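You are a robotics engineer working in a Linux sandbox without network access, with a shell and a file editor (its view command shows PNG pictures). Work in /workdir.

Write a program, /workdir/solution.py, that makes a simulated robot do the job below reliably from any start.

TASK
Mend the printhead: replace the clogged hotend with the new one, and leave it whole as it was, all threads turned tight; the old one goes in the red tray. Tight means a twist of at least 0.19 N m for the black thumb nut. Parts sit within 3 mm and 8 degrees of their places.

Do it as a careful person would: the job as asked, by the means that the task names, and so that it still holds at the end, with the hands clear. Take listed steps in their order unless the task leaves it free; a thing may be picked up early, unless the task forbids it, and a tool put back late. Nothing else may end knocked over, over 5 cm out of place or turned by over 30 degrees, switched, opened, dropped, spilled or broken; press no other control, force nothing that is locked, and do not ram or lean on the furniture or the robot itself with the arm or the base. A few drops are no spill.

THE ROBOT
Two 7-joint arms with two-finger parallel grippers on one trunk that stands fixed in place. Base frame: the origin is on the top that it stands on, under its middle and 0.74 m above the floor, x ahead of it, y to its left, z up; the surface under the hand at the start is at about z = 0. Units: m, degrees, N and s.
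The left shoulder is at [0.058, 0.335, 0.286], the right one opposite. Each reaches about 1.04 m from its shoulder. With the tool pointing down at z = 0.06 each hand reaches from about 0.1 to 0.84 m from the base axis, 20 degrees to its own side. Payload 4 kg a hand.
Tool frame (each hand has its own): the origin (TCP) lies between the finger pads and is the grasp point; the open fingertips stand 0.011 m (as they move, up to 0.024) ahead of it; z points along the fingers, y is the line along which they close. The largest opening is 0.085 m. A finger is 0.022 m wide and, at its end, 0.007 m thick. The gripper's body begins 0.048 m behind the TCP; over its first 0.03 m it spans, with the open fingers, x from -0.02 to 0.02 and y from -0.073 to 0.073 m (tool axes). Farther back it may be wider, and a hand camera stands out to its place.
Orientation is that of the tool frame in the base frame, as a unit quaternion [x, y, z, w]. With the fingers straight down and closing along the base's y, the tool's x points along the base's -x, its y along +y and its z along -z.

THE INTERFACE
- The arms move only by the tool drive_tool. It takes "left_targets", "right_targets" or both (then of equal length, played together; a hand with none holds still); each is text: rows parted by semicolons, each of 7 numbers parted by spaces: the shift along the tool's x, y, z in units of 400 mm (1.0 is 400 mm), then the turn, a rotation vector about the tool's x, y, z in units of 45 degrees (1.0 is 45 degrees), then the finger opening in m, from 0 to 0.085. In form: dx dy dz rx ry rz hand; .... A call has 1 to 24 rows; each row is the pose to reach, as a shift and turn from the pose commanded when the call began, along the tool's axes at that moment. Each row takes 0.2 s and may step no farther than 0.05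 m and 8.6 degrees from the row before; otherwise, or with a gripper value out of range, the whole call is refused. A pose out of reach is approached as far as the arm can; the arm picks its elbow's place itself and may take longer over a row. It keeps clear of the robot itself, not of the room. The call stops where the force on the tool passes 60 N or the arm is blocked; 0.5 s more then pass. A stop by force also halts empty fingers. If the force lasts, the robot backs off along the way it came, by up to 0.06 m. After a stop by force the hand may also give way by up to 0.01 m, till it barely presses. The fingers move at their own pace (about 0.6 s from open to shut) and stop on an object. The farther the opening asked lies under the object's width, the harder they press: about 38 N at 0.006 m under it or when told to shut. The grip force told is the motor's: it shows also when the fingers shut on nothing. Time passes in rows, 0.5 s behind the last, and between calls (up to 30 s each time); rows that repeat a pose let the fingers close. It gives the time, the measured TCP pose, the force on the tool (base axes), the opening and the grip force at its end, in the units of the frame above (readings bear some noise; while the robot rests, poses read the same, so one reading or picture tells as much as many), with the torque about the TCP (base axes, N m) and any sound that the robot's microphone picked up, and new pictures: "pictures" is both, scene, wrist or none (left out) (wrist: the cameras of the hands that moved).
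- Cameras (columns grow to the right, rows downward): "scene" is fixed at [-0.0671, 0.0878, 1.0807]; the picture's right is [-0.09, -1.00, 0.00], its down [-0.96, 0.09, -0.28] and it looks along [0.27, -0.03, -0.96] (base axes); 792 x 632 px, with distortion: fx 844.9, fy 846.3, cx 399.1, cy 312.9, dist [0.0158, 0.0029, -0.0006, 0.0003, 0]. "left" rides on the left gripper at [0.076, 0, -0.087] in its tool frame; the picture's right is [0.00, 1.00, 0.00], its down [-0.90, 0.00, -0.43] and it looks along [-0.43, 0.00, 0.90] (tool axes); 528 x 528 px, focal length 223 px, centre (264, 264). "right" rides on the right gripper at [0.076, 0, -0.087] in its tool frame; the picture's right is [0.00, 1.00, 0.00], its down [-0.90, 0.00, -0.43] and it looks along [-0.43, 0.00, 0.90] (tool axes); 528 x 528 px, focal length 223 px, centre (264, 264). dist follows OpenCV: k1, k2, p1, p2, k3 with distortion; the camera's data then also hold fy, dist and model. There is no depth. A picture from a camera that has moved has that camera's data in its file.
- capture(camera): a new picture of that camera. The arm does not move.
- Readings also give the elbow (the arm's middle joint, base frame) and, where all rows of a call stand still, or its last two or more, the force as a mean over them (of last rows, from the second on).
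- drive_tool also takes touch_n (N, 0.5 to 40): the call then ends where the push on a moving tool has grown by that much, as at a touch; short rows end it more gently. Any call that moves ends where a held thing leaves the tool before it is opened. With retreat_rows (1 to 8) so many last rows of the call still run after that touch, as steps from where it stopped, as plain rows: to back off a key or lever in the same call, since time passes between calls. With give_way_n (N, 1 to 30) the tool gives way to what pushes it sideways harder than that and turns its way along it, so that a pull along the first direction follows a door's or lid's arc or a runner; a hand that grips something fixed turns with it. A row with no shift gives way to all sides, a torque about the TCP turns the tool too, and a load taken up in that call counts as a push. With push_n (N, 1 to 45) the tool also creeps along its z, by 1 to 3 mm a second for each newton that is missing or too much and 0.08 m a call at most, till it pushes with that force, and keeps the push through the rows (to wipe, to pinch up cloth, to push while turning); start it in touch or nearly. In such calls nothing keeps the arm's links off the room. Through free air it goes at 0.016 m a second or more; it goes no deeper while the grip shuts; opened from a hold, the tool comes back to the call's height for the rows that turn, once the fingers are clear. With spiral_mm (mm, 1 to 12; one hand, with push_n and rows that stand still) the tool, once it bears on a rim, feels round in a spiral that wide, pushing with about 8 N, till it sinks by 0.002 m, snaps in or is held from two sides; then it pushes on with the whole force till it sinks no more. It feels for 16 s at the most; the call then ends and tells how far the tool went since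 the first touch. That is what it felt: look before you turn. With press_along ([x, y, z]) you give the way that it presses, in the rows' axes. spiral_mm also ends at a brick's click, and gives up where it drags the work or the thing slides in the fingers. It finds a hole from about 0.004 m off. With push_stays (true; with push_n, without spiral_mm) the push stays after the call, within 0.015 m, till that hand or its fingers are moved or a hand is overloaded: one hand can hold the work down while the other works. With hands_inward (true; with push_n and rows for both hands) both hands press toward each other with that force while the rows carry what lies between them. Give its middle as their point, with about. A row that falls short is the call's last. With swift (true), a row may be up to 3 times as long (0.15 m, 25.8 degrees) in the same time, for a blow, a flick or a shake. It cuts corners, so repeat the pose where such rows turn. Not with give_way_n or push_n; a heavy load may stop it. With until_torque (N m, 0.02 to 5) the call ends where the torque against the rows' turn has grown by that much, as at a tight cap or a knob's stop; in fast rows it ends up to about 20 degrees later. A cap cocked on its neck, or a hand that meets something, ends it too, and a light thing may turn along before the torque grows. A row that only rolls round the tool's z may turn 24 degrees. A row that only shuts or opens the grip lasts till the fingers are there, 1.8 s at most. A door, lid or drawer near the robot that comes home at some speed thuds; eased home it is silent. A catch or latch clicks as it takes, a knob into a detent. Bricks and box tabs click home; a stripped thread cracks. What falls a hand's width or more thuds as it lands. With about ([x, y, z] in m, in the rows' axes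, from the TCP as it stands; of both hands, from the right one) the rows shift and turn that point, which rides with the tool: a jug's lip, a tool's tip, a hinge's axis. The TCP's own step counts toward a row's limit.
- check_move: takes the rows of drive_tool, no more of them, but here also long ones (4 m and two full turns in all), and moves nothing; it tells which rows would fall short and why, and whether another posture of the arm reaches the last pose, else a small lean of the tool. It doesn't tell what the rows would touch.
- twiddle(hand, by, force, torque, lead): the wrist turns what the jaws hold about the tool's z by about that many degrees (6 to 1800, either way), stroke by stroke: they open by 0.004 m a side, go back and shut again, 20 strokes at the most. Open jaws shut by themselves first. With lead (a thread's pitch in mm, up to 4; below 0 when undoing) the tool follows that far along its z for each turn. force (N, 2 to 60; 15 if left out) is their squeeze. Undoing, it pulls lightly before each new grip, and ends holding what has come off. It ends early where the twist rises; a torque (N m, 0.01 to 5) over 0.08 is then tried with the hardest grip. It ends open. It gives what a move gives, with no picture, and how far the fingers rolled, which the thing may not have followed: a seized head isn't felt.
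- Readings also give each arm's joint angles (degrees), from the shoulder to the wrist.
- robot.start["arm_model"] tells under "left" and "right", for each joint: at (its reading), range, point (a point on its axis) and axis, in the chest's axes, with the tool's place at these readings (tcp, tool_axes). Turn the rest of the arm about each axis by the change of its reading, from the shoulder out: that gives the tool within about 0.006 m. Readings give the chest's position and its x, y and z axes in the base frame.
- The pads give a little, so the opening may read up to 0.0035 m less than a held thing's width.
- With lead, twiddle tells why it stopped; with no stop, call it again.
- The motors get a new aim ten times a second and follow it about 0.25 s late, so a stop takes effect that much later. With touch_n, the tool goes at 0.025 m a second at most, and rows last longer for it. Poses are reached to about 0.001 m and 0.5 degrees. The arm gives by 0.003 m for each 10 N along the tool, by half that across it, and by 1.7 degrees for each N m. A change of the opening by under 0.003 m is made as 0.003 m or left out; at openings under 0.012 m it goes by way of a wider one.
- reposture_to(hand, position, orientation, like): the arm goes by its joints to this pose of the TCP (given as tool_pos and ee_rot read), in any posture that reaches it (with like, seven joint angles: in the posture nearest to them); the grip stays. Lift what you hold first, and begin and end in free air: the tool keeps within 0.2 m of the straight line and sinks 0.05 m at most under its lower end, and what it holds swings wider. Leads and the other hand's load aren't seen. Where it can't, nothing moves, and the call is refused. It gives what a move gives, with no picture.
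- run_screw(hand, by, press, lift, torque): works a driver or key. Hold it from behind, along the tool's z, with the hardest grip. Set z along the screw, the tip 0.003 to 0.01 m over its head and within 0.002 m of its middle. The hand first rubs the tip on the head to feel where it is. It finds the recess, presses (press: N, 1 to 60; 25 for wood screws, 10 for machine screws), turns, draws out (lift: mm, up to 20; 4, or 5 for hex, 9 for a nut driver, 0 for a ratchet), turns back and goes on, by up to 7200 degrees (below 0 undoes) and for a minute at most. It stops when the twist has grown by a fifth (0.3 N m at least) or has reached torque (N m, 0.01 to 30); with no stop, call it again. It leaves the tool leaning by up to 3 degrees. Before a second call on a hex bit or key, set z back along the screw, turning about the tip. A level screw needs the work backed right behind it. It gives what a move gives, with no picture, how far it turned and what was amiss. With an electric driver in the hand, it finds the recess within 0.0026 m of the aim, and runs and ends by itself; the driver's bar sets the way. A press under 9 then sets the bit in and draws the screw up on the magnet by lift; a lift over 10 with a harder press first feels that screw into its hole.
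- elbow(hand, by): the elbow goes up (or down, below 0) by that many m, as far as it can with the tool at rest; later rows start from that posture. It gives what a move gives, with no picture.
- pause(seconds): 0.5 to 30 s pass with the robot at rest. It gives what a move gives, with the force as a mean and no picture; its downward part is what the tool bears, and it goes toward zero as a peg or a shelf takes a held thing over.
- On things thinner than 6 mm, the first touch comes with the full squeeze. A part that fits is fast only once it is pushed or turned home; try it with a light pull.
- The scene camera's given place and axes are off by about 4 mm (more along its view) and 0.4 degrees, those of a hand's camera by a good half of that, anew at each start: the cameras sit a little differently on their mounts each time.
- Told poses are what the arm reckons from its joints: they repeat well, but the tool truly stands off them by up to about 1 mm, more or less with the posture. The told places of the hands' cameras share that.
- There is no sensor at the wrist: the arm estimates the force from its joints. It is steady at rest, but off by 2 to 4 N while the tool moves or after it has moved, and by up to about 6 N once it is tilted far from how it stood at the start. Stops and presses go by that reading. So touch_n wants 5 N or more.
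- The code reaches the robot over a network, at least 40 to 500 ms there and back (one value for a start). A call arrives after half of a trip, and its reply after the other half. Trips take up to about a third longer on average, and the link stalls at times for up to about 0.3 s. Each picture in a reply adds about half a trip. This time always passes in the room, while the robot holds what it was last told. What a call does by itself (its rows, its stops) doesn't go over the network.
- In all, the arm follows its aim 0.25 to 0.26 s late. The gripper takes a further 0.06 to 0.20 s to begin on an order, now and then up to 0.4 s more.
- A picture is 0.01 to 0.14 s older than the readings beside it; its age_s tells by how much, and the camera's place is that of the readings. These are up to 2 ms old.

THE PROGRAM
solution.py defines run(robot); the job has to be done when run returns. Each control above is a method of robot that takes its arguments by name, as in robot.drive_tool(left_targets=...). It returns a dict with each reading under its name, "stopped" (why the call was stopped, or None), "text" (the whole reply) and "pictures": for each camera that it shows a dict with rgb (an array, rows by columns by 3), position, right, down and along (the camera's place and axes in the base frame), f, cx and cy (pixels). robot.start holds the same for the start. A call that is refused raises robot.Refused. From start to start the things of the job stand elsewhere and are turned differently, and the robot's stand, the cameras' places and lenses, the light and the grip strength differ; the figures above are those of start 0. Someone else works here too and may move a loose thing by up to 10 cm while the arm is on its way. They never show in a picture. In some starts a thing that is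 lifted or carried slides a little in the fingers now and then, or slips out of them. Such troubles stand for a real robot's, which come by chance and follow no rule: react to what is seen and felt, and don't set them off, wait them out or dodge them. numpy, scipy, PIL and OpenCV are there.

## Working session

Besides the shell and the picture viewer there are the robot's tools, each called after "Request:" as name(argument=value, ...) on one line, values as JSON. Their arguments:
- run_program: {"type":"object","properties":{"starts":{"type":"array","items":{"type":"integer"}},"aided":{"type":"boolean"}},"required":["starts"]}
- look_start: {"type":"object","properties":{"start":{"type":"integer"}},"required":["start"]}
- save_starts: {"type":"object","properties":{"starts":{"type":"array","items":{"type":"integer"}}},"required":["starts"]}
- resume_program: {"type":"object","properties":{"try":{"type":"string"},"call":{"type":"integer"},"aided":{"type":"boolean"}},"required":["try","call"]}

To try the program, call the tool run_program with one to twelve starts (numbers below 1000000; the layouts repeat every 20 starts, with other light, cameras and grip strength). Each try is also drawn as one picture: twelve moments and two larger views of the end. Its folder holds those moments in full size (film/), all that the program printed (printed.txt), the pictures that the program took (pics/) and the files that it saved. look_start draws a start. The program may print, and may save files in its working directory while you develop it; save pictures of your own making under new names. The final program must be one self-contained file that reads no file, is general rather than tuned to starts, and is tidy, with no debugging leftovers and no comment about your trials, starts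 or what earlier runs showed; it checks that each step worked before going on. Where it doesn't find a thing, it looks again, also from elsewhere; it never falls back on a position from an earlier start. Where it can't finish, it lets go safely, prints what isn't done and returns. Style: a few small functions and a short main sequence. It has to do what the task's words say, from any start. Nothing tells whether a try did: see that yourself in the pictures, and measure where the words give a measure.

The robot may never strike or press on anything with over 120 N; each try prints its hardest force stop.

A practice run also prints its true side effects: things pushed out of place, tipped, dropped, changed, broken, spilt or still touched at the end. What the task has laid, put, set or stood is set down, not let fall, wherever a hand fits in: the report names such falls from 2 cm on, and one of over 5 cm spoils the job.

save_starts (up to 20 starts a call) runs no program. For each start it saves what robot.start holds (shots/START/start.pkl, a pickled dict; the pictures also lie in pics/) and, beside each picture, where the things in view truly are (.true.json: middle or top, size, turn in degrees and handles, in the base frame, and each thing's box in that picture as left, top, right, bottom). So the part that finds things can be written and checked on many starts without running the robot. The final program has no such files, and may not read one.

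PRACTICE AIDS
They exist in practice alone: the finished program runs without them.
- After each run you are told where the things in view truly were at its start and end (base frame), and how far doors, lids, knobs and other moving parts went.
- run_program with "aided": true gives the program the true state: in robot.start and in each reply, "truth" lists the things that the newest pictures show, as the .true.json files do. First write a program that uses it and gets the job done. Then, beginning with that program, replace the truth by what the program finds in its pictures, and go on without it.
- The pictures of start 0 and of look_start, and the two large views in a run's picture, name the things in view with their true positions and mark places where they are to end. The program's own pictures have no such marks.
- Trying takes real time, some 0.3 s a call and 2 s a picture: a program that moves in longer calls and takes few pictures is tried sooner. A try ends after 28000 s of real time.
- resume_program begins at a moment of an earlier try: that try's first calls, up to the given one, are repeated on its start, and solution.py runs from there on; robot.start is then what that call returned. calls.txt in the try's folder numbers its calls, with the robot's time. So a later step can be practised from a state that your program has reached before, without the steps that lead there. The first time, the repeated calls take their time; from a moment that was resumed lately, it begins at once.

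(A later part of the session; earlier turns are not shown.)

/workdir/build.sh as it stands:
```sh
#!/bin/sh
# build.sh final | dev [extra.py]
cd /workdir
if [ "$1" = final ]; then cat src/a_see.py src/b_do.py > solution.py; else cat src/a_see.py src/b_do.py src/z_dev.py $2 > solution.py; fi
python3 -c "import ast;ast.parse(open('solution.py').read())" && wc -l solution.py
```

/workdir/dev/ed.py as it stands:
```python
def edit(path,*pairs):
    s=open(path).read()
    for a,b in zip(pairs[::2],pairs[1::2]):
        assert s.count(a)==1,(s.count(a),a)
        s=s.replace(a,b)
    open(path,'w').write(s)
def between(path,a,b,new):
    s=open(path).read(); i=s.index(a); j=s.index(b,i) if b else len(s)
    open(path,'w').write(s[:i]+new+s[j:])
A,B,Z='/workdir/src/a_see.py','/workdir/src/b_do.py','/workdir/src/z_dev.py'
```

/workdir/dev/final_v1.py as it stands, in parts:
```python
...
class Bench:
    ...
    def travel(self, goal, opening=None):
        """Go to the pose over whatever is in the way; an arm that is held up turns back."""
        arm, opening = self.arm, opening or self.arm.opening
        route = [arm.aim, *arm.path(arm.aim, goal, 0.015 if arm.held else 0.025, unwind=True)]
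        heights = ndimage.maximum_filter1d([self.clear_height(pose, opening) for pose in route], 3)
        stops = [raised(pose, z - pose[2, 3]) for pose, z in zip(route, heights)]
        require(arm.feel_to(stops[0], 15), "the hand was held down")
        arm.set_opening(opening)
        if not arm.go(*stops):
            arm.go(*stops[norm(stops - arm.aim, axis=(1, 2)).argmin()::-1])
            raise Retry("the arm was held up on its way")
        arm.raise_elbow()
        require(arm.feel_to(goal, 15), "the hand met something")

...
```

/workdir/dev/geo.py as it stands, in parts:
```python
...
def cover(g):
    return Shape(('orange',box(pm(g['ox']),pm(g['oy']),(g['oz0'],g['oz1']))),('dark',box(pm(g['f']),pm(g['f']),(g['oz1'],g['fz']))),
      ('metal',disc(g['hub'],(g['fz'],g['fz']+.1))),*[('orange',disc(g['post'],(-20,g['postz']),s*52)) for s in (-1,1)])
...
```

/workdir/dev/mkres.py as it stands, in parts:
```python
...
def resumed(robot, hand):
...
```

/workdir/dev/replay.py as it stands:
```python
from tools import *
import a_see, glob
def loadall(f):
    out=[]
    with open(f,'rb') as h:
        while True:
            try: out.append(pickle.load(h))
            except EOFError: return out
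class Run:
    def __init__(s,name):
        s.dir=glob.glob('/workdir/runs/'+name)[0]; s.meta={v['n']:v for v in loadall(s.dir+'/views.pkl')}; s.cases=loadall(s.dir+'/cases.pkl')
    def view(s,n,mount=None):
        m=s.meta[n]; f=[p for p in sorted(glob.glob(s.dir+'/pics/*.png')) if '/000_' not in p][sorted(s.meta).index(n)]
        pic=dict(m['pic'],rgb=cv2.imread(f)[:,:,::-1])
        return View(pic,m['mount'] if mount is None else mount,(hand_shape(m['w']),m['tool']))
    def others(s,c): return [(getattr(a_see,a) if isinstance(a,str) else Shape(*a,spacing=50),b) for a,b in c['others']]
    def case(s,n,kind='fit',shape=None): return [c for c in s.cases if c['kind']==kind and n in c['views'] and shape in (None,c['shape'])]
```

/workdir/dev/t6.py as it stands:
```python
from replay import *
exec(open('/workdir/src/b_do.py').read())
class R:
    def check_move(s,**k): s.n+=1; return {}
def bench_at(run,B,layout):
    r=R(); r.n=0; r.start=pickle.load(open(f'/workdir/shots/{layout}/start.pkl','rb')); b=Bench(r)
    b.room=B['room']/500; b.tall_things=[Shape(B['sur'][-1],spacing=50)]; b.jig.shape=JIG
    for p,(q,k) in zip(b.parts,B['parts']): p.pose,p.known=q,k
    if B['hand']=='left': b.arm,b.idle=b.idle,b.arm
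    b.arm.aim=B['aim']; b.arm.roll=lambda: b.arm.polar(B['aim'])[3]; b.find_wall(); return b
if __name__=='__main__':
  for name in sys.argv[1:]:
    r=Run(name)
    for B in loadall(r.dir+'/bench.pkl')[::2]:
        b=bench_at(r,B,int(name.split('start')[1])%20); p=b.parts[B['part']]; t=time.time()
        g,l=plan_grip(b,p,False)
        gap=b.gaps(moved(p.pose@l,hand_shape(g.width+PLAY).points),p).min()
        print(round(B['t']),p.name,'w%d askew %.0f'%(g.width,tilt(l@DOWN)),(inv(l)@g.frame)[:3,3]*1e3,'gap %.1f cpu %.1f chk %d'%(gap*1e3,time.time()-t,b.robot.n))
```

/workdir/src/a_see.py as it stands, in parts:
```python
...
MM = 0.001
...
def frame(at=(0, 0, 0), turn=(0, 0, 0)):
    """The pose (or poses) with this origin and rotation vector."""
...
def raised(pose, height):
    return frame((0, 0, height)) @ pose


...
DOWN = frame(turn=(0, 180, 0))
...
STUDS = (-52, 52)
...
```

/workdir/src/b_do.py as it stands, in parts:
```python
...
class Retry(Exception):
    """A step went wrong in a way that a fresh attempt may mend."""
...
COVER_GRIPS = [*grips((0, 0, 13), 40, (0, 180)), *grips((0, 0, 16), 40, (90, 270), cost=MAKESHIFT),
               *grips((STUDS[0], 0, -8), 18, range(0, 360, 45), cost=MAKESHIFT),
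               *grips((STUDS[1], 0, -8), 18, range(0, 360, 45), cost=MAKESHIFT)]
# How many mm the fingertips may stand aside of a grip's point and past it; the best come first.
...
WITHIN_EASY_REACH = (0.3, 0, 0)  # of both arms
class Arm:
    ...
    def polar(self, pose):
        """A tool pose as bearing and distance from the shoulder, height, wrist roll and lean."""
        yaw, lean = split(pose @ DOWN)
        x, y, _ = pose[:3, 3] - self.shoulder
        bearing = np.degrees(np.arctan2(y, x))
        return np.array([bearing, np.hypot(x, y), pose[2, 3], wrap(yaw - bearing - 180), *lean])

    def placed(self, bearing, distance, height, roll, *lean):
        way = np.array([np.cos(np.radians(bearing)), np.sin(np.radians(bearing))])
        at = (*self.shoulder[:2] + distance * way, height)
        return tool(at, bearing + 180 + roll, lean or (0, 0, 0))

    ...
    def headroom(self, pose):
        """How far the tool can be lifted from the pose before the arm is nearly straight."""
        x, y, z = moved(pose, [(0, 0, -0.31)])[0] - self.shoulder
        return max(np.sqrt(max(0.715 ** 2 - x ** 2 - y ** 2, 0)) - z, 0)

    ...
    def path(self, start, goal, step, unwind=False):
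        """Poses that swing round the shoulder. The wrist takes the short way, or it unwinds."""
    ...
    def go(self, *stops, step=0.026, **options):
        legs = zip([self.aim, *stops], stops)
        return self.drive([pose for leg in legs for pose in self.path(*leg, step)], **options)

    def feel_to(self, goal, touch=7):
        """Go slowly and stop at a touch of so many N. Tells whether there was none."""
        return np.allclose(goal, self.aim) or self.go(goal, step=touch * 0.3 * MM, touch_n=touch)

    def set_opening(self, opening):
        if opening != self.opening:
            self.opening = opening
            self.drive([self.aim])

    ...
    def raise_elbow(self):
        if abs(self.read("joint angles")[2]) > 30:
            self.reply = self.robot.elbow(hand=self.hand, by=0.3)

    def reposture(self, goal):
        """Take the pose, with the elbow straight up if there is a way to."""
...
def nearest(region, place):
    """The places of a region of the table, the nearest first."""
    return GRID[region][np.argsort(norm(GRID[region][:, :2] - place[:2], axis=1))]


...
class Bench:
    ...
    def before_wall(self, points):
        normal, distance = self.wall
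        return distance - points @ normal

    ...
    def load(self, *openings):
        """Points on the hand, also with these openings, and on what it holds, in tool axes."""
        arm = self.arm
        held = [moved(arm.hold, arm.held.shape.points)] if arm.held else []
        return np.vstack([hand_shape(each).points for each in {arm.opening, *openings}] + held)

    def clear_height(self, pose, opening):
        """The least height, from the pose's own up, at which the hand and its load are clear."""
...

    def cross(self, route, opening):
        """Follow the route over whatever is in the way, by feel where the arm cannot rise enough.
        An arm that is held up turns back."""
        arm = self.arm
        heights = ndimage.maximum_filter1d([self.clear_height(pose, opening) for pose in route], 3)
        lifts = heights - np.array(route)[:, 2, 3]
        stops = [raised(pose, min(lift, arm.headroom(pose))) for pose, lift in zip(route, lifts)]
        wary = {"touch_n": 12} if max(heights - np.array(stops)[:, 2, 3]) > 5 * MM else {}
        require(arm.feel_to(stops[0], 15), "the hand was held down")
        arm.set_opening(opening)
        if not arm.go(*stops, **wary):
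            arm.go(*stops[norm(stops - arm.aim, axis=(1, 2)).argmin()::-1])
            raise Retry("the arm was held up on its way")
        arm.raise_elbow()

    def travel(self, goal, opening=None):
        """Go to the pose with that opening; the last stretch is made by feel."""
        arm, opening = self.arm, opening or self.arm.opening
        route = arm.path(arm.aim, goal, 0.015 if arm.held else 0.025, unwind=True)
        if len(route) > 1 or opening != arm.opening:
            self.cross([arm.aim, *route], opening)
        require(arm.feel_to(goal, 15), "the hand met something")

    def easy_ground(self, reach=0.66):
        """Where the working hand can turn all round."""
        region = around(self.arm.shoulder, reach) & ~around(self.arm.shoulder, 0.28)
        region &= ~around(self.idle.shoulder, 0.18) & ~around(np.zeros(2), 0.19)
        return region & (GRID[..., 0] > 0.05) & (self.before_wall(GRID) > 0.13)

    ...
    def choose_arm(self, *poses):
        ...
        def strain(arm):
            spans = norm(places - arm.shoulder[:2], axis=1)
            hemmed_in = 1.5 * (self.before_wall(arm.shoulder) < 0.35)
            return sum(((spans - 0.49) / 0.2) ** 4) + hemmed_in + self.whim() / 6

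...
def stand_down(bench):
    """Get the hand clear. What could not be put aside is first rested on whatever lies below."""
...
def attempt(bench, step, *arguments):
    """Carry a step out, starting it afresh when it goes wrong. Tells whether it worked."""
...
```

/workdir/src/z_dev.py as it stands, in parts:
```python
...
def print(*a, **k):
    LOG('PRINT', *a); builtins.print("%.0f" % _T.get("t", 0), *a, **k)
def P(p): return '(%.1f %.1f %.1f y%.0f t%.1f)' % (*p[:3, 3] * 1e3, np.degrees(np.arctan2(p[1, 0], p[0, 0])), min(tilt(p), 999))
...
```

```bash
cd /workdir && ls runs | tail -6; grep -n "PRINT" runs/032_start198/log.txt | head -20 | cut -c1-120; grep -n "PRINT" runs/032_start185/log.txt | head -12 | cut -c1-120; grep -E " #(46[6-9]|47[0-9]|48[0-2]) " runs/032_start198/log.txt | cut -c1-260
```

```text
031_start171
031_start178
032_start185
032_start187
032_start191
032_start198
701:1342.0 PRINT Trouble: the fan cover left the fingers.
706:1348.2 PRINT Trouble: the arm was held up on its way.
710:1352.3 PRINT Trouble: the arm was held up on its way.
712:1353.2 PRINT Trouble: the hand was held down.
714:1354.1 PRINT Trouble: the hand was held down.
716:1355.0 PRINT Trouble: the hand was held down.
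718:1356.0 PRINT Trouble: the hand was held down.
720:1356.9 PRINT Trouble: the hand was held down.
722:1357.8 PRINT Trouble: the hand was held down.
724:1358.7 PRINT Trouble: the hand was held down.
726:1358.7 PRINT 7 left
410:1040.6 PRINT Trouble: the arm was held up on its way.
414:1046.2 PRINT Trouble: the arm was held up on its way.
418:1051.1 PRINT Trouble: the arm was held up on its way.
422:1055.8 PRINT Trouble: the arm was held up on its way.
426:1060.9 PRINT Trouble: the arm was held up on its way.
430:1065.8 PRINT Trouble: the arm was held up on its way.
434:1070.3 PRINT Trouble: the arm was held up on its way.
438:1074.8 PRINT Trouble: the arm was held up on its way.
442:1079.5 PRINT Trouble: the arm was held up on its way.
446:1084.4 PRINT Trouble: the arm was held up on its way.
448:1084.4 PRINT 8 left
1339.4    #466 driv l 1 [  78.9 -162.7   32.6] F [-3 -1  4] w40.0 g41 j [ 100   68  -22   72   55   90 -156]
1341.5    #468 driv l 6 touch_n=15 [  79.  -162.4   58.4] F [-3  0  1] w38.8 g21 j [ 100   65  -22   72   54   92 -154]
1342.0    #469 driv l 24 [  79.1 -162.4   58.5] F [-3  0  2] w27.2 g0 j [ 100   65  -22   72   54   92 -154] stopped in row 1 (left hand): the held thing left the tool
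1344.1    #470 driv l 6 touch_n=15 [  79.  -162.6   83.4] F [-4  0  4] w31.6 g0 j [ 100   62  -22   72   53   93 -153]
1345.3    #471 driv l 1 [  79.  -162.7   83.3] F [-4  0  4] w85.3 g0 j [ 100   62  -22   72   53   93 -153]
1346.8    #472 driv l 10 [  89.7 -160.3  160.4] F [-2  0  1] w85.3 g0 j [  88   47  -30   79   46   86 -150] left hand out of reach, approached as far as the arm can: row 5 (row 5: the arm would meet the other arm; short by 0.022 m and 5.0 degrees)
1348.2    #473 driv l 4 [  79.2 -162.5   83.4] F [-3  2  4] w85.3 g0 j [ 100   62  -21   72   53   93 -152]
1350.0    #474 driv l 5 touch_n=15 [  78.7 -162.2  105.1] F [-2  1  4] w85.3 g0 j [  99   60  -23   72   53   95 -152]
1351.5    #475 driv l 10 [  88.8 -160.1  166.5] F [-3  1  2] w85.3 g0 j [  89   47  -28   78   46   87 -148] left hand out of reach, approached as far as the arm can: row 4 (row 4: the arm would meet the other arm; short by 0.004 m and 1.0 degrees)
1352.3    #476 driv l 4 [  88.6 -160.3  166.3] F [-3  1  2] w85.3 g0 j [  89   47  -28   78   46   87 -148] left hand out of reach, approached as far as the arm can: row 1 (row 1: the arm would meet the other arm; short by 0.004 m and 1.0 degrees)
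1353.2    #477 driv l 5 touch_n=15 [  88.6 -160.2  166.3] F [-3  1  2] w85.3 g0 j [  89   47  -28   78   46   87 -148] left hand out of reach, approached as far as the arm can: row 1 (row 1: the arm would meet the other arm; short by 0.004 m and 0.0 degrees)
1354.1    #478 driv l 5 touch_n=15 [  88.6 -160.3  166.4] F [-3  1  2] w85.3 g0 j [  89   47  -28   78   46   87 -148] left hand out of reach, approached as far as the arm can: row 1 (row 1: the arm would meet the other arm; short by 0.004 m and 0.0 degrees)
1355.0    #479 driv l 5 touch_n=15 [  88.6 -160.2  166.4] F [-3  1  2] w85.3 g0 j [  89   47  -28   78   46   87 -148] left hand out of reach, approached as far as the arm can: row 1 (row 1: the arm would meet the other arm; short by 0.004 m and 0.0 degrees)
1356.0    #480 driv l 5 touch_n=15 [  88.6 -160.3  166.4] F [-3  1  2] w85.3 g0 j [  89   47  -28   78   46   87 -148] left hand out of reach, approached as far as the arm can: row 1 (row 1: the arm would meet the other arm; short by 0.004 m and 0.0 degrees)
1356.9    #481 driv l 5 touch_n=15 [  88.6 -160.2  166.4] F [-3  1  2] w85.3 g0 j [  89   47  -28   78   46   87 -148] left hand out of reach, approached as far as the arm can: row 1 (row 1: the arm would meet the other arm; short by 0.004 m and 0.0 degrees)
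1357.8    #482 driv l 5 touch_n=15 [  88.6 -160.3  166.4] F [-3  1  2] w85.3 g0 j [  89   47  -28   78   46   87 -148] left hand out of reach, approached as far as the arm can: row 1 (row 1: the arm would meet the other arm; short by 0.004 m and 0.0 degrees)
```

```bash
cd /workdir && grep -E " #(26[6-9]|27[0-9]|28[0-4]) " runs/032_start185/log.txt | cut -c1-260
```

```text
1015.9    #267 driv l 5 touch_n=15 [ 271.2 -130.4   72.6] F [ 0 -1  0] w49.9 g0 j [ 59  42 -10  92  10  47 -73]
1019.8    #269 driv l 12 touch_n=7 [ 271.3 -130.4   47.4] F [3 2 0] w49.9 g0 j [ 59  45 -10  93  10  43 -73]
1021.3    #270 driv l 1 [ 271.3 -130.5   47.8] F [0 1 0] w40.0 g29 j [ 59  45 -10  93  10  43 -74]
1023.0    #271 driv l 4 touch_n=15 [ 271.2 -130.3   64. ] F [-1 -1 -1] w40.0 g29 j [ 59  43 -10  92  10  46 -73]
1025.0    #272 driv l 6 [ 280.2 -100.2  114.7] F [-2 -2 -1] w40.0 g29 j [ 55  36 -12  95  10  50 -71]
1026.1    #273 driv l 1 touch_n=15 [ 280.1 -100.1  114.2] F [-2 -2 -1] w40.0 g29 j [ 55  36 -12  95  10  50 -71]
1028.7    #275 driv l 6 [279.9 -99.2 114. ] F [0 0 1] w40.0 g29 j [ 19  36 -40 126   1  -2 -49]
1033.2    #276 elbo l 1 by=0.3 [279.5 -99.9 114.1] F [0 0 2] w40.0 g30 j [  46   29   -4  126   82  -20 -135] left hand out of reach, approached as far as the arm can: row 1
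1034.7    #277 driv l 1 [ 279.6 -100.   114.1] F [0 0 2] w85.2 g0 j [  46   29   -4  126   82  -20 -135]
1036.5    #278 driv l 4 touch_n=15 [ 280.1 -100.1  128.7] F [ 1 -2  0] w85.2 g0 j [  45   27   -5  126   90  -20 -144]
1038.8    #279 driv l 12 [ 280.  -102.5  154.6] F [ 0 -1  0] w85.2 g0 j [  82   26   40  121  107  -38 -175] left hand out of reach, approached as far as the arm can: row 3 (row 3: joint 7 at its end (1 is at the shoulder); short by 0.005 m and 2.0 degrees)
1040.6    #280 driv l 3 [280.3 -99.5 128.7] F [2 0 2] w85.2 g0 j [  87   36   54  127   86  -51 -146]
1042.4    #281 driv l 4 touch_n=15 [280.3 -99.6 142.6] F [1 0 1] w85.2 g0 j [  88   33   55  126   89  -50 -149]
1044.8    #282 driv l 12 [ 280.  -102.6  172.4] F [0 0 3] w85.2 g0 j [ 106   53   91  118   96  -80 -176] left hand out of reach, approached as far as the arm can: row 4 (row 4: joint 7 at its end (1 is at the shoulder); short by 0.011 m and 5.0 degrees)
1046.2    #283 driv l 3 [ 280.3 -100.7  143.1] F [0 1 3] w85.2 g0 j [ 101   54   86  127   85  -81 -152]
1047.8    #284 driv l 3 touch_n=15 [ 280.1 -100.1  155.8] F [0 1 0] w85.2 g0 j [ 102   52   87  126   87  -80 -153]
```

```bash
cd /workdir/dev && python3 - <<'E'
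from ed import *
between(B,'    def cross(self, route, opening):','    def travel(self','''    def cross(self, route, opening):
        """Follow the route over whatever is in the way, by feel where the arm cannot rise enough.
        Tells whether the hand got through; one that is held up turns back."""
        arm = self.arm
        heights = ndimage.maximum_filter1d([self.clear_height(pose, opening) for pose in route], 3)
        lifts = heights - np.array(route)[:, 2, 3]
        stops = [raised(pose, min(lift, arm.headroom(pose))) for pose, lift in zip(route, lifts)]
        wary = {"touch_n": 12} if max(heights - np.array(stops)[:, 2, 3]) > 5 * MM else {}
        if not arm.feel_to(stops[0], 15):
            return False
        arm.set_opening(opening)
        if not arm.go(*stops, **wary):
            arm.go(*stops[norm(stops - arm.aim, axis=(1, 2)).argmin()::-1])
            return False
        arm.raise_elbow()
        return True

    def straighten(self):
        """Bring the working arm into a plain posture, high over easy ground."""
        arm, start = self.arm, self.arm.aim
        arm.feel_to(raised(start, np.clip(0.35 - start[2, 3], 0, arm.headroom(start))), 15)
        spot = nearest(self.easy_ground(0.45), (start[:3, 3] + WITHIN_EASY_REACH) / 2)[0]
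        arm.reposture(arm.placed(*arm.polar(frame(spot) @ DOWN)[:2], 0.35, 0))

''')
edit(B,'''        if len(route) > 1 or opening != arm.opening:
            self.cross([arm.aim, *route], opening)
''','''        if (len(route) > 1 or opening != arm.opening) and not self.cross([arm.aim, *route], opening):
            self.straighten()
            raise Retry("the arm was held up on its way")
''',
'''            hemmed_in = 1.5 * (self.before_wall(arm.shoulder) < 0.35)
            return sum(((spans - 0.49) / 0.2) ** 4)''','''            hemmed_in = 1.8 * (self.before_wall(arm.shoulder) < 0.35)
            return sum(((spans - 0.49) / 0.2) ** 6)''')
E
cd /workdir; awk 'length>100' src/a_see.py src/b_do.py; ls dev; ls shots | head -30 | tr '\n' ' '
```

```text
        if (len(route) > 1 or opening != arm.opening) and not self.cross([arm.aim, *route], opening):
e1.py
e2.py
e3.py
e4.py
e5.py
e6.py
e7.py
e8.py
ed.py
final_v1.py
g1.py
g2.py
g3.py
geo.py
lg
lib0.py
lib1.py
lj
m7.pkl
mkres.py
o1
o2
replay.py
t1.py
t10.py
t11.py
t12.py
t13.py
t14.py
t2.py
t3.py
t4.py
t5.py
t6.py
t7.py
t8.py
t9.py
tools.py
util.py
0 1 10 11 12 13 14 15 16 17 18 19 2 3 4 5 6 7 8 9 
```

```bash
cd /workdir/dev && python3 - <<'E'
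from ed import *
edit(B,'''        route = arm.path(arm.aim, goal, 0.015 if arm.held else 0.025, unwind=True)
        if (len(route) > 1 or opening != arm.opening) and not self.cross([arm.aim, *route], opening):
''','''        route = [arm.aim, *arm.path(arm.aim, goal, 0.015 if arm.held else 0.025, unwind=True)]
        if (len(route) > 2 or opening != arm.opening) and not self.cross(route, opening):
''')
E
head -c 1800 t14.py; echo; head -c 1200 t13.py; echo; cat t12.py | head -60
```

```text
from replay import *
r=Run('010_start9'); J=frame((.30406,.12021,0),(0,0,-135)); J0=frame((.3023,.1212,0),(0,0,-135))
for c in r.cases:
    if c['kind']=='fit' and c['shape']=='JIG' and len(c['views'])==1:
        n=c['views'][0]; p=r.case(n)[0]; t=min((t for t in r.meta[n]['truth'] if 'centre' in t),key=lambda t:norm(t['centre']-p['pose'][:3,3])); v=r.view(n); out=[]
        for cfg in [(False,0,.5),(False,.03,.5),(True,.03,.5)]:
            a_see.CREASE,a_see.SHARE,a_see.POW=cfg
            q,m=fit(NEW_HOTEND,p['pose'],[v],r.others(p),p['slack']); j,mj=fit(JIG,c['pose'],[v],r.others(c),(2,2,1,0,0,2))
            out+=[' | jig',err(j,J0)[1:3],'hot',(((inv(J0)@q)[:3,3]-moved(inv(J),[t['centre']])[0])*1e3)[1:].round(1),err(q,J0)[3]]
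        print(n,t['tilt'],*out)

from t6 import *
r=Run('032_start187'); out=[]
cs=[c for c in r.cases if c['shape']=='COVER' and c['kind']=='fit' and len(c['views'])==1 and 1180<c['t']<1460]
for c in cs[1::2]:
    n=c['views'][0]; v=r.view(n); P=c['out'][0]; T=r.meta[n]['tool']
    f=[p for p in sorted(glob.glob(r.dir+'/pics/*.png')) if '/000_' not in p][sorted(r.meta).index(n)]
    im=cv2.resize((cv2.imread(f)[160:400,174:354]*1.4).clip(0,255).astype('uint8'),None,fx=2,fy=2)
    for x,y in v.outline(COVER,P,[])[1]: cv2.circle(im,(int((x-174)*2),int((y-160)*2)),1,(0,255,0))
    out.append(im)
    print(round(c['t']),'m%.2f'%c['out'][1],[round(1e3*min(COVER.distance(moved(inv(P)@T@frame((0,0,d*MM)),hand_shape(28).points)).min(),hand_shape(28).distance(moved(inv(T@frame((0,0,d*MM)))@P,COVER.points)).min()),1) for d in (0,3,6,12,25)])
cv2.imwrite('/workdir/v/n.png',np.hstack(out[:4]))

from t6 import *
r=Run('031_start171'); B=[b for b in loadall(r.dir+'/bench.pkl') if b['t']<1060][-1]; b=bench_at(r,B,11)
for p,ts in ((b.cover,(90,180)),(b.nuts[0],(38,90,180)),(b.new,(40,90))):
  keep=p.pose
  for t in ts:
    o=[]
    for yaw in range(0,360,60):
        q=spin(yaw)@frame(turn=np.multiply(p.shape.tumbles,t)); q[:3,3]=(.41,-.24,-(p.shape.points@q[2,:3]).min()); p.pose=q
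        if p is not b.cover: b.cover.known=False
        g,l=plan_grip(b,p,False); R_=righting(l,56)@inv(l)
        o.append('w%d a%.0f b%.0f h%.0f'%(g.width,tilt(l@DOWN),(inv(l)@g.frame)[0,3]*1e3,-1e3*(p.shape.points@R_[2,:3]).min()))
    print(p.name,t,' | '.join(o))
  p.pose=keep
```

```bash
cd /workdir/dev && cat t6.py | head -30; cat > t15.py <<'E'
from replay import *
import json
for L in range(20):
    st=pickle.load(open(f'/workdir/shots/{L}/start.pkl','rb'))
    T=json.load(open(glob.glob(f'/workdir/shots/{L}/pics/*scene.true.json')[0]))
    T=T if isinstance(T,list) else T['things']
    d={t['name']:np.array(t.get('centre',t.get('top',t.get('middle',[0,0,0])))) for t in T}
    if L==0: print(d.keys())
    jig=d['fan cover'][:2]
    o=[]
    for h in ('right','left'):
        sh=np.add(st['chest position'],(*st['arm_model'][h]['point'][0][:2],0))[:2]
        s=[norm(d[k][:2]-sh) if k in d else np.nan for k in ('fan cover','red tray','new hotend')]
        o.append('%s %s e4 %.1f e6 %.1f'%(h[0],np.round(s,2).tolist(),3*((s[0]-.49)/.2)**4,3*((s[0]-.49)/.2)**6))
    print(L,np.round(jig*1e3),*o,sep=' | ')
E
python3 t15.py
```

```text
from replay import *
exec(open('/workdir/src/b_do.py').read())
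class R:
    def check_move(s,**k): s.n+=1; return {}
def bench_at(run,B,layout):
    r=R(); r.n=0; r.start=pickle.load(open(f'/workdir/shots/{layout}/start.pkl','rb')); b=Bench(r)
    b.room=B['room']/500; b.tall_things=[Shape(B['sur'][-1],spacing=50)]; b.jig.shape=JIG
    for p,(q,k) in zip(b.parts,B['parts']): p.pose,p.known=q,k
    if B['hand']=='left': b.arm,b.idle=b.idle,b.arm
    b.arm.aim=B['aim']; b.arm.roll=lambda: b.arm.polar(B['aim'])[3]; b.find_wall(); return b
if __name__=='__main__':
  for name in sys.argv[1:]:
    r=Run(name)
    for B in loadall(r.dir+'/bench.pkl')[::2]:
        b=bench_at(r,B,int(name.split('start')[1])%20); p=b.parts[B['part']]; t=time.time()
        g,l=plan_grip(b,p,False)
        gap=b.gaps(moved(p.pose@l,hand_shape(g.width+PLAY).points),p).min()
        print(round(B['t']),p.name,'w%d askew %.0f'%(g.width,tilt(l@DOWN)),(inv(l)@g.frame)[:3,3]*1e3,'gap %.1f cpu %.1f chk %d'%(gap*1e3,time.time()-t,b.robot.n))
dict_keys(['new hotend', 'fan cover', 'black thumb nut', 'clogged hotend', 'head scrap', 'leaflet', 'magnifying glass', 'red tray'])
0 | [230. 200.] | r [0.56, 0.25, 0.41] e4 0.0 e6 0.0 | l [0.21, 0.51, 0.36] e4 10.9 e6 20.7
1 | [233. -50.] | r [0.33, 0.39, 0.4] e4 1.3 e6 0.8 | l [0.42, 0.58, 0.47] e4 0.1 e6 0.0
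2 | [230. 200.] | r [0.56, 0.25, 0.39] e4 0.0 e6 0.0 | l [0.21, 0.51, 0.42] e4 10.9 e6 20.8
3 | [233. -50.] | r [0.33, 0.43, 0.37] e4 1.3 e6 0.8 | l [0.42, 0.75, 0.62] e4 0.1 e6 0.0
4 | [375. 191.] | r [0.61, 0.28, 0.48] e4 0.4 e6 0.1 | l [0.34, 0.4, 0.22] e4 0.8 e6 0.5
5 | [375. 191.] | r [0.61, 0.4, 0.44] e4 0.4 e6 0.1 | l [0.34, 0.28, 0.37] e4 0.9 e6 0.5
6 | [280. 250.] | r [0.62, 0.33, 0.77] e4 0.5 e6 0.2 | l [0.23, 0.49, 0.19] e4 8.0 e6 13.1
7 | [280. 200.] | r [0.57, 0.29, 0.41] e4 0.1 e6 0.0 | l [0.26, 0.53, 0.44] e4 5.7 e6 7.8
8 | [280. 200.] | r [0.57, 0.29, 0.41] e4 0.1 e6 0.0 | l [0.26, 0.53, 0.38] e4 5.7 e6 7.8
9 | [304. 120.] | r [0.51, 0.32, 0.47] e4 0.0 e6 0.0 | l [0.32, 0.41, 0.42] e4 1.5 e6 1.1
10 | [375. 191.] | r [0.61, 0.41, 0.56] e4 0.4 e6 0.1 | l [0.34, 0.29, 0.2] e4 0.8 e6 0.4
11 | [230. 200.] | r [0.56, 0.25, 0.34] e4 0.0 e6 0.0 | l [0.21, 0.51, 0.39] e4 10.9 e6 20.8
12 | [230. 200.] | r [0.56, 0.25, 0.36] e4 0.0 e6 0.0 | l [0.21, 0.51, 0.38] e4 10.9 e6 20.7
13 | [269.  85.] | r [0.46, 0.3, 0.55] e4 0.0 e6 0.0 | l [0.32, 0.42, 0.44] e4 1.5 e6 1.1
14 | [280. 200.] | r [0.57, 0.29, 0.31] e4 0.1 e6 0.0 | l [0.26, 0.53, 0.39] e4 5.7 e6 7.8
15 | [304. 120.] | r [0.51, nan, 0.32] e4 0.0 e6 0.0 | l [0.32, nan, 0.38] e4 1.5 e6 1.0
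16 | [280. 250.] | r [0.62, 0.33, 0.41] e4 0.5 e6 0.2 | l [0.23, 0.49, 0.32] e4 8.0 e6 13.2
17 | [ 233. -120.] | r [0.27, 0.28, 0.14] e4 4.2 e6 5.0 | l [0.48, 0.7, 0.61] e4 0.0 e6 0.0
18 | [233. -49.] | r [0.33, 0.39, 0.19] e4 1.2 e6 0.8 | l [0.42, 0.65, 0.59] e4 0.1 e6 0.0
19 | [230. 200.] | r [0.56, 0.29, 0.33] e4 0.0 e6 0.0 | l [0.21, 0.46, 0.33] e4 10.9 e6 20.8
```

```bash
cd /workdir/dev && python3 mkres.py 032_start198 1350 18 && cd .. && cat > src/x_r1.py <<'E'
def MAIN(robot):
    b = resumed(robot, 'left')
    for p in b.parts: print(p.name, P(p.pose))
    b.cover.known = False
    print(attempt(b, put_on, b.cover, 50 * MM)); stand_down(b)
E
./build.sh dev "src/x_res.py src/x_r1.py"; sed -n 470,480p runs/032_start198/calls.txt | cut -c1-100
```

```text
1319 solution.py
470 1344.1 s drive_tool
471 1345.3 s drive_tool
472 1346.8 s drive_tool
473 1348.2 s drive_tool
474 1350.0 s drive_tool
475 1351.5 s drive_tool
476 1352.3 s drive_tool
477 1353.2 s drive_tool
478 1354.1 s drive_tool
479 1355.0 s drive_tool
480 1356.0 s drive_tool
```

Request:
resume_program(try="032_start198", call=476, aided=true)

```text
start 198: the program ran to its end; ended at 1545 s after 102 calls; force stops 0; side effects: none; picture: runs/033_start198/film.png
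truly, at the start (base frame, m): new hotend middle [0.227, -0.239, 0.011], turned -80.0 degrees; fan cover middle [0.233, -0.05, 0.046], turned -45.0 degrees; black thumb nut middle [0.197, -0.013, 0.069], turned -45.0 degrees; black thumb nut middle [0.27, -0.086, 0.069], turned -45.0 degrees; clogged hotend middle [0.233, -0.05, 0.037], turned -45.0 degrees; head scrap top [0.427, -0.211, 0.004], turned -155.0 degrees; leaflet middle [0.44, 0.071, 0.133], turned -40.0 degrees; red tray middle [0.427, -0.211, 0.014], turned -155.0 degrees
truly, at the end (base frame, m): new hotend middle [0.227, -0.239, 0.011], turned -80.0 degrees; fan cover middle [0.233, -0.049, 0.046], turned -45.0 degrees; black thumb nut middle [0.361, -0.12, 0.007], turned -179.0 degrees; black thumb nut middle [0.321, -0.15, 0.007], turned -164.0 degrees; clogged hotend middle [0.233, -0.05, 0.037], turned -45.0 degrees; head scrap top [0.427, -0.211, 0.004], turned -155.0 degrees
1352 printhead (233.2 -50.7 -0.0 y-45 t0.0)
1352 red tray (426.8 -209.8 0.0 y25 t0.0)
1352 fan cover (109.5 -154.2 17.2 y-74 t61.9)
1352 clogged hotend (232.4 -48.9 37.0 y-45 t0.0)
1352 new hotend (226.9 -239.8 10.5 y-80 t0.0)
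1352 thumb nut (360.7 -121.2 6.8 y73 t0.0)
1352 thumb nut (321.1 -151.3 7.1 y-30 t0.0)
1362 Trouble: the arm was held up on its way.
1422 Trouble: the hand met something.
1538 True
```

```bash
cd /workdir && dev/lj 033_start198 1352 1440 '#|PRINT|REFUS|grip|down' | cut -c1-150 | head -50; cd dev && python3 mkres.py 032_start185 1040 5 && cd .. && ./build.sh dev "src/x_res.py src/x_r1.py"
```

```text
1352.3 PRINT printhead (233.2 -50.7 -0.0 y-45 t0.0)
1352.3 PRINT red tray (426.8 -209.8 0.0 y25 t0.0)
1352.3 PRINT fan cover (109.5 -154.2 17.2 y-74 t61.9)
1352.3 PRINT clogged hotend (232.4 -48.9 37.0 y-45 t0.0)
1352.3 PRINT new hotend (226.9 -239.8 10.5 y-80 t0.0)
1352.3 PRINT thumb nut (360.7 -121.2 6.8 y73 t0.0)
1352.3 PRINT thumb nut (321.1 -151.3 7.1 y-30 t0.0)
1353.3 #1 driv l 5 touch_n=15 [ 88.7 -160.2 166.4] w85.3 g0 j [ 89 47 -28 78 46 87 -148] : row 1 (row 1: the other arm; short by 0.004 m and 0.0 degre
1354.0 #2 driv l 24 touch_n=15 [ 88.7 -160.2 166.4] w85.3 g0 j [ 89 47 -28 78 46 87 -148] : row 1 (row 1: the other arm; short by 0.004 m and 0.0 degr
1362.3 PRINT Trouble: the arm was held up on its way.
1365.9 #4 driv l 14 [ 109.9 -155.6 285.5] w85.3 g0 j [ 94 26 15 78 -6 78 -110]
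1366.9 #5 driv l 2 touch_n=15 [ 109.7 -154.7 280.1] w85.3 g0 j [ 93 26 15 79 -6 77 -109]
1387.3 #12 driv l 9 [ 109.7 -154.1 107.6] w85.3 g0 j [ 82 37 -3 94 2 49 113]
1389.1 #13 driv l 6 touch_n=15 [ 109.8 -155.2 83.8] w85.3 g0 j [ 82 39 -3 96 3 46 113]
1403.3 grip w40 askew 48 lean 14 bite [ 8. 0. 20.1] cpu 1.1
1411.3 #25 driv l 1 touch_n=15 [ 109.6 -154.9 84.4] w85.3 g0 j [ 85 39 2 96 -2 45 -114]
1412.5 #26 driv l 1 [ 109.6 -155. 84.4] w50.4 g0 j [ 85 39 2 96 -2 45 -114]
1415.0 #27 driv l 10 [ 77.6 -189.5 279.2] w50.4 g0 j [ 98 37 7 62 8 90 -125]
1421.6 #28 driv l 24 touch_n=15 [ 77.1 -189. 214.3] w50.4 g0 j [ 67 56 -69 68 56 100 -159] : row 15 (row 15: the other arm; short by 0.005 m and 0.0 d
1421.6 PRINT Trouble: the hand met something.
1421.6 grip w40 askew 54 lean 8 bite [ 8. -0. 20.1] cpu 1.2
1427.0 #36 driv l 15 touch_n=15 [ 76.4 -189.1 278.7] w50.4 g0 j [ 71 47 -58 60 45 102 -150]
1429.6 #37 driv l 10 [ 81.9 -185.2 108.4] w50.4 g0 j [ 64 56 -56 82 51 76 -160]
1431.8 #38 elbo l 1 by=0.3 [ 82.1 -185.7 108.6] w50.4 g0 j [ 84 43 -13 83 18 61 -136] : row 1
1433.4 #39 driv l 5 touch_n=15 [ 81.3 -186. 87.1] w50.4 g0 j [ 85 45 -12 84 18 58 -136]
1433.4 grip w40 askew 48 lean 15 bite [ 8. 0. 20.1] cpu 1.0
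1436.7 #46 driv l 5 touch_n=15 [ 80.6 -187.1 66.7] w50.4 g0 j [ 90 49 -9 80 21 62 -140]
1440.0 #48 driv l 12 touch_n=7 [ 86.4 -183.3 42.2] w50.4 g0 j [ 89 51 -8 82 21 59 -140]
1319 solution.py
```

Request:
resume_program(try="032_start185", call=278, aided=true)

```text
start 185: the program ran to its end; ended at 1341 s after 109 calls; force stops 0; side effects: none; picture: runs/034_start185/film.png
truly, at the start (base frame, m): new hotend middle [0.295, 0.04, 0.011], turned 127.0 degrees; fan cover middle [0.375, 0.191, 0.046], turned -135.0 degrees; black thumb nut middle [0.411, 0.228, 0.069], turned -135.0 degrees; black thumb nut middle [0.338, 0.154, 0.069], turned -135.0 degrees; clogged hotend middle [0.374, 0.192, 0.037], turned -135.0 degrees; head scrap top [0.148, 0.062, 0.004], turned -94.0 degrees; leaflet middle [0.602, 0.011, 0.133], turned -142.0 degrees; red tray middle [0.148, 0.062, 0.014], turned -94.0 degrees
truly, at the end (base frame, m): new hotend middle [0.295, 0.04, 0.011], turned 127.0 degrees; fan cover middle [0.375, 0.191, 0.046], turned -135.0 degrees; black thumb nut middle [0.5, 0.269, 0.007], turned 179.0 degrees; black thumb nut middle [0.261, 0.089, 0.007], turned 180.0 degrees; clogged hotend middle [0.374, 0.192, 0.037], turned -135.0 degrees; head scrap top [0.148, 0.062, 0.004], turned -94.0 degrees
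1037 printhead (375.4 190.3 -0.0 y-135 t0.0)
1037 red tray (147.9 61.2 0.0 y-94 t0.0)
1037 fan cover (271.2 -130.7 19.8 y0 t0.0)
1037 clogged hotend (374.6 191.0 37.0 y-135 t0.0)
1037 new hotend (295.4 38.9 11.3 y127 t0.0)
1037 thumb nut (500.6 268.3 7.0 y63 t0.0)
1037 thumb nut (261.2 88.6 7.3 y-57 t0.0)
1058 Trouble: the arm was held up on its way.
1077 Trouble: the arm was held up on its way.
1155 Trouble: the fan cover left the fingers.
1332 True
```

```bash
cd /workdir && dev/lj 034_start185 1037 1160 '#|PRINT|REFUS|grip|down' | cut -c1-150 | sed -n 8,45p; cd dev; python3 t12.py; python3 - <<'E'
from ed import *
edit(B,'(STUDS[0], 0, -8)','(STUDS[0], 0, -11)','(STUDS[1], 0, -8)','(STUDS[1], 0, -11)')
E
python3 t12.py | head -2
```

```text
1039.2 #1 driv l 4 touch_n=15 [280.2 -99.5 142.4] w85.2 g0 j [ 88 33 55 126 89 -50 -150]
1041.6 #2 driv l 12 [ 277.8 -105.9 172.8] w85.2 g0 j [ 106 53 92 118 96 -80 -176] : row 4 (row 4: joint 7 at its end ; short by 0.011 m and 5.0 degree
1043.0 #3 driv l 3 [280.5 -99. 143.2] w85.2 g0 j [ 100 55 86 127 85 -82 -152]
1048.7 #4 driv l 24 touch_n=15 [280.2 -99.4 251.4] w85.2 g0 j [ 108 44 99 118 100 -83 -166]
1053.9 #5 driv l 22 touch_n=15 [280.2 -98.6 349. ] w85.2 g0 j [ 106 52 120 106 100 -109 -175]
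1053.9 REFUSED reposture_to it found no way there; nothing moved
1057.6 #7 driv l 12 [290.2 -49.5 350.1] w85.2 g0 j [ 105 43 97 78 136 -104 -138]
1057.6 PRINT Trouble: the arm was held up on its way.
1060.3 #8 driv l 15 [283.9 -81.4 324.8] w85.2 g0 j [ 101 60 115 78 118 -118 -176] : row 8 (row 8: joint 6, 7 at its end ; short by 0.01 m and 9.0 degr
1061.3 #9 driv l 7 [283.6 -80.5 324.5] w85.2 g0 j [ 101 60 115 78 118 -117 -175] : row 1 (row 1: joint 6, 7 at its end ; short by 0.003 m and 1.0 degr
1062.8 #10 driv l 6 touch_n=15 [283.5 -79.2 331.8] w85.2 g0 j [ 101 59 115 77 118 -118 -176] : row 3 (row 3: joint 6, 7 at its end ; short by 0.005 m 
1077.1 PRINT Trouble: the arm was held up on its way.
1081.1 #12 driv l 15 [ 269.3 -130.7 284.3] w85.2 g0 j [ 76 28 18 74 -9 79 -108]
1082.3 #13 driv l 2 touch_n=15 [ 269.5 -130.4 280.1] w85.2 g0 j [ 76 29 18 74 -9 78 -108]
1105.0 #20 driv l 9 [ 279.9 -140.1 113.8] w85.2 g0 j [ 63 40 -3 87 3 54 113]
1107.0 #21 driv l 6 touch_n=15 [ 280.2 -139.9 90.3] w85.2 g0 j [ 64 42 -2 88 2 50 114]
1123.3 grip w40 askew 66 lean 23 bite [-8. -0. 20.1] cpu 0.4
1131.9 #31 driv l 1 [ 280.5 -140.2 90. ] w50.4 g0 j [ 66 41 2 89 -2 50 -113]
1137.1 #32 driv l 22 [ 279.8 -186.7 78.4] w50.4 g0 j [ 62 66 -26 46 28 94 6]
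1138.2 #33 driv l 1 touch_n=15 [ 279.8 -186.6 78.4] w50.4 g0 j [ 62 66 -26 46 28 94 6]
1138.2 grip w40 askew 72 lean 18 bite [-8. 0. 20.1] cpu 0.4
1142.4 #39 driv l 5 touch_n=15 [ 280.2 -176.2 61.3] w50.4 g0 j [ 59 62 -27 58 28 83 4]
1146.3 #41 driv l 12 touch_n=7 [ 280.1 -169.4 37. ] w50.4 g0 j [ 58 63 -26 60 28 79 3]
1148.0 #42 driv l 1 [ 280.1 -169.6 37.5] w40.0 g36 j [ 59 63 -26 60 28 79 3]
1148.0 down (270.0 -130.0 21.7 y105 t16.6) lean 56 cpu 0.1
1150.2 #44 driv l 4 touch_n=15 [ 280.2 -169.3 54.7] w40.0 g35 j [ 58 62 -27 60 28 81 4]
1154.9 #45 driv l 22 [ 265.5 -138.9 103. ] w30.4 g0 j [ 92 52 4 84 43 69 -110] stopped in row 18 (left hand): the held thing left the tool
1154.9 PRINT Trouble: the fan cover left the fingers.
1156.8 #46 driv l 4 touch_n=15 [ 264.9 -138.7 116.6] w30.7 g0 j [ 92 50 3 84 42 71 -108]
1158.5 #47 driv l 1 [ 264.9 -138.9 116.5] w85.2 g0 j [ 92 50 3 84 42 71 -108]
fan cover 90 w40 a42 b-8 h20 | w40 a72 b-8 h22 | w40 a72 b-8 h22 | w40 a42 b8 h20 | w40 a60 b8 h21 | w18 a72 b-8 h22
fan cover 180 w18 a132 b0 h18 | w18 a132 b0 h18 | w18 a156 b0 h23 | w18 a132 b0 h18 | w18 a132 b0 h18 | w18 a156 b0 h23
thumb nut 38 w25 a0 b-0 h7 | w25 a18 b-0 h7 | w25 a18 b-0 h7 | w25 a0 b-0 h7 | w25 a12 b0 h7 | w25 a24 b-0 h7
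thumb nut 90 w25 a42 b-0 h7 | w25 a66 b-0 h8 | w25 a66 b-0 h8 | w25 a42 b0 h7 | w25 a60 b0 h7 | w25 a66 b-5 h8
thumb nut 180 w25 a132 b-8 h13 | w25 a132 b-8 h13 | w25 a132 b-8 h13 | w25 a132 b-8 h13 | w25 a132 b-8 h13 | w25 a132 b-8 h13
new hotend 40 w64 a18 b-0 h11 | w64 a6 b0 h11 | w64 a0 b-0 h11 | w64 a24 b0 h11 | w64 a12 b-0 h11 | w64 a6 b-0 h11
new hotend 90 w64 a66 b0 h11 | w64 a54 b0 h11 | w64 a42 b-4 h11 | w64 a78 b0 h12 | w64 a60 b0 h11 | w64 a42 b-4 h11
fan cover 90 w40 a42 b-8 h20 | w18 a66 b8 h21 | w18 a66 b8 h21 | w40 a42 b8 h20 | w40 a60 b8 h21 | w18 a66 b-8 h21
fan cover 180 w18 a132 b-0 h18 | w18 a132 b0 h18 | w18 a156 b0 h23 | w18 a132 b-0 h18 | w18 a132 b0 h18 | w18 a156 b0 h23
```

```bash
cd /workdir && awk 'length>100' src/a_see.py src/b_do.py; ./build.sh final && cp solution.py dev/final_v2.py
```

```text
1209 solution.py
```

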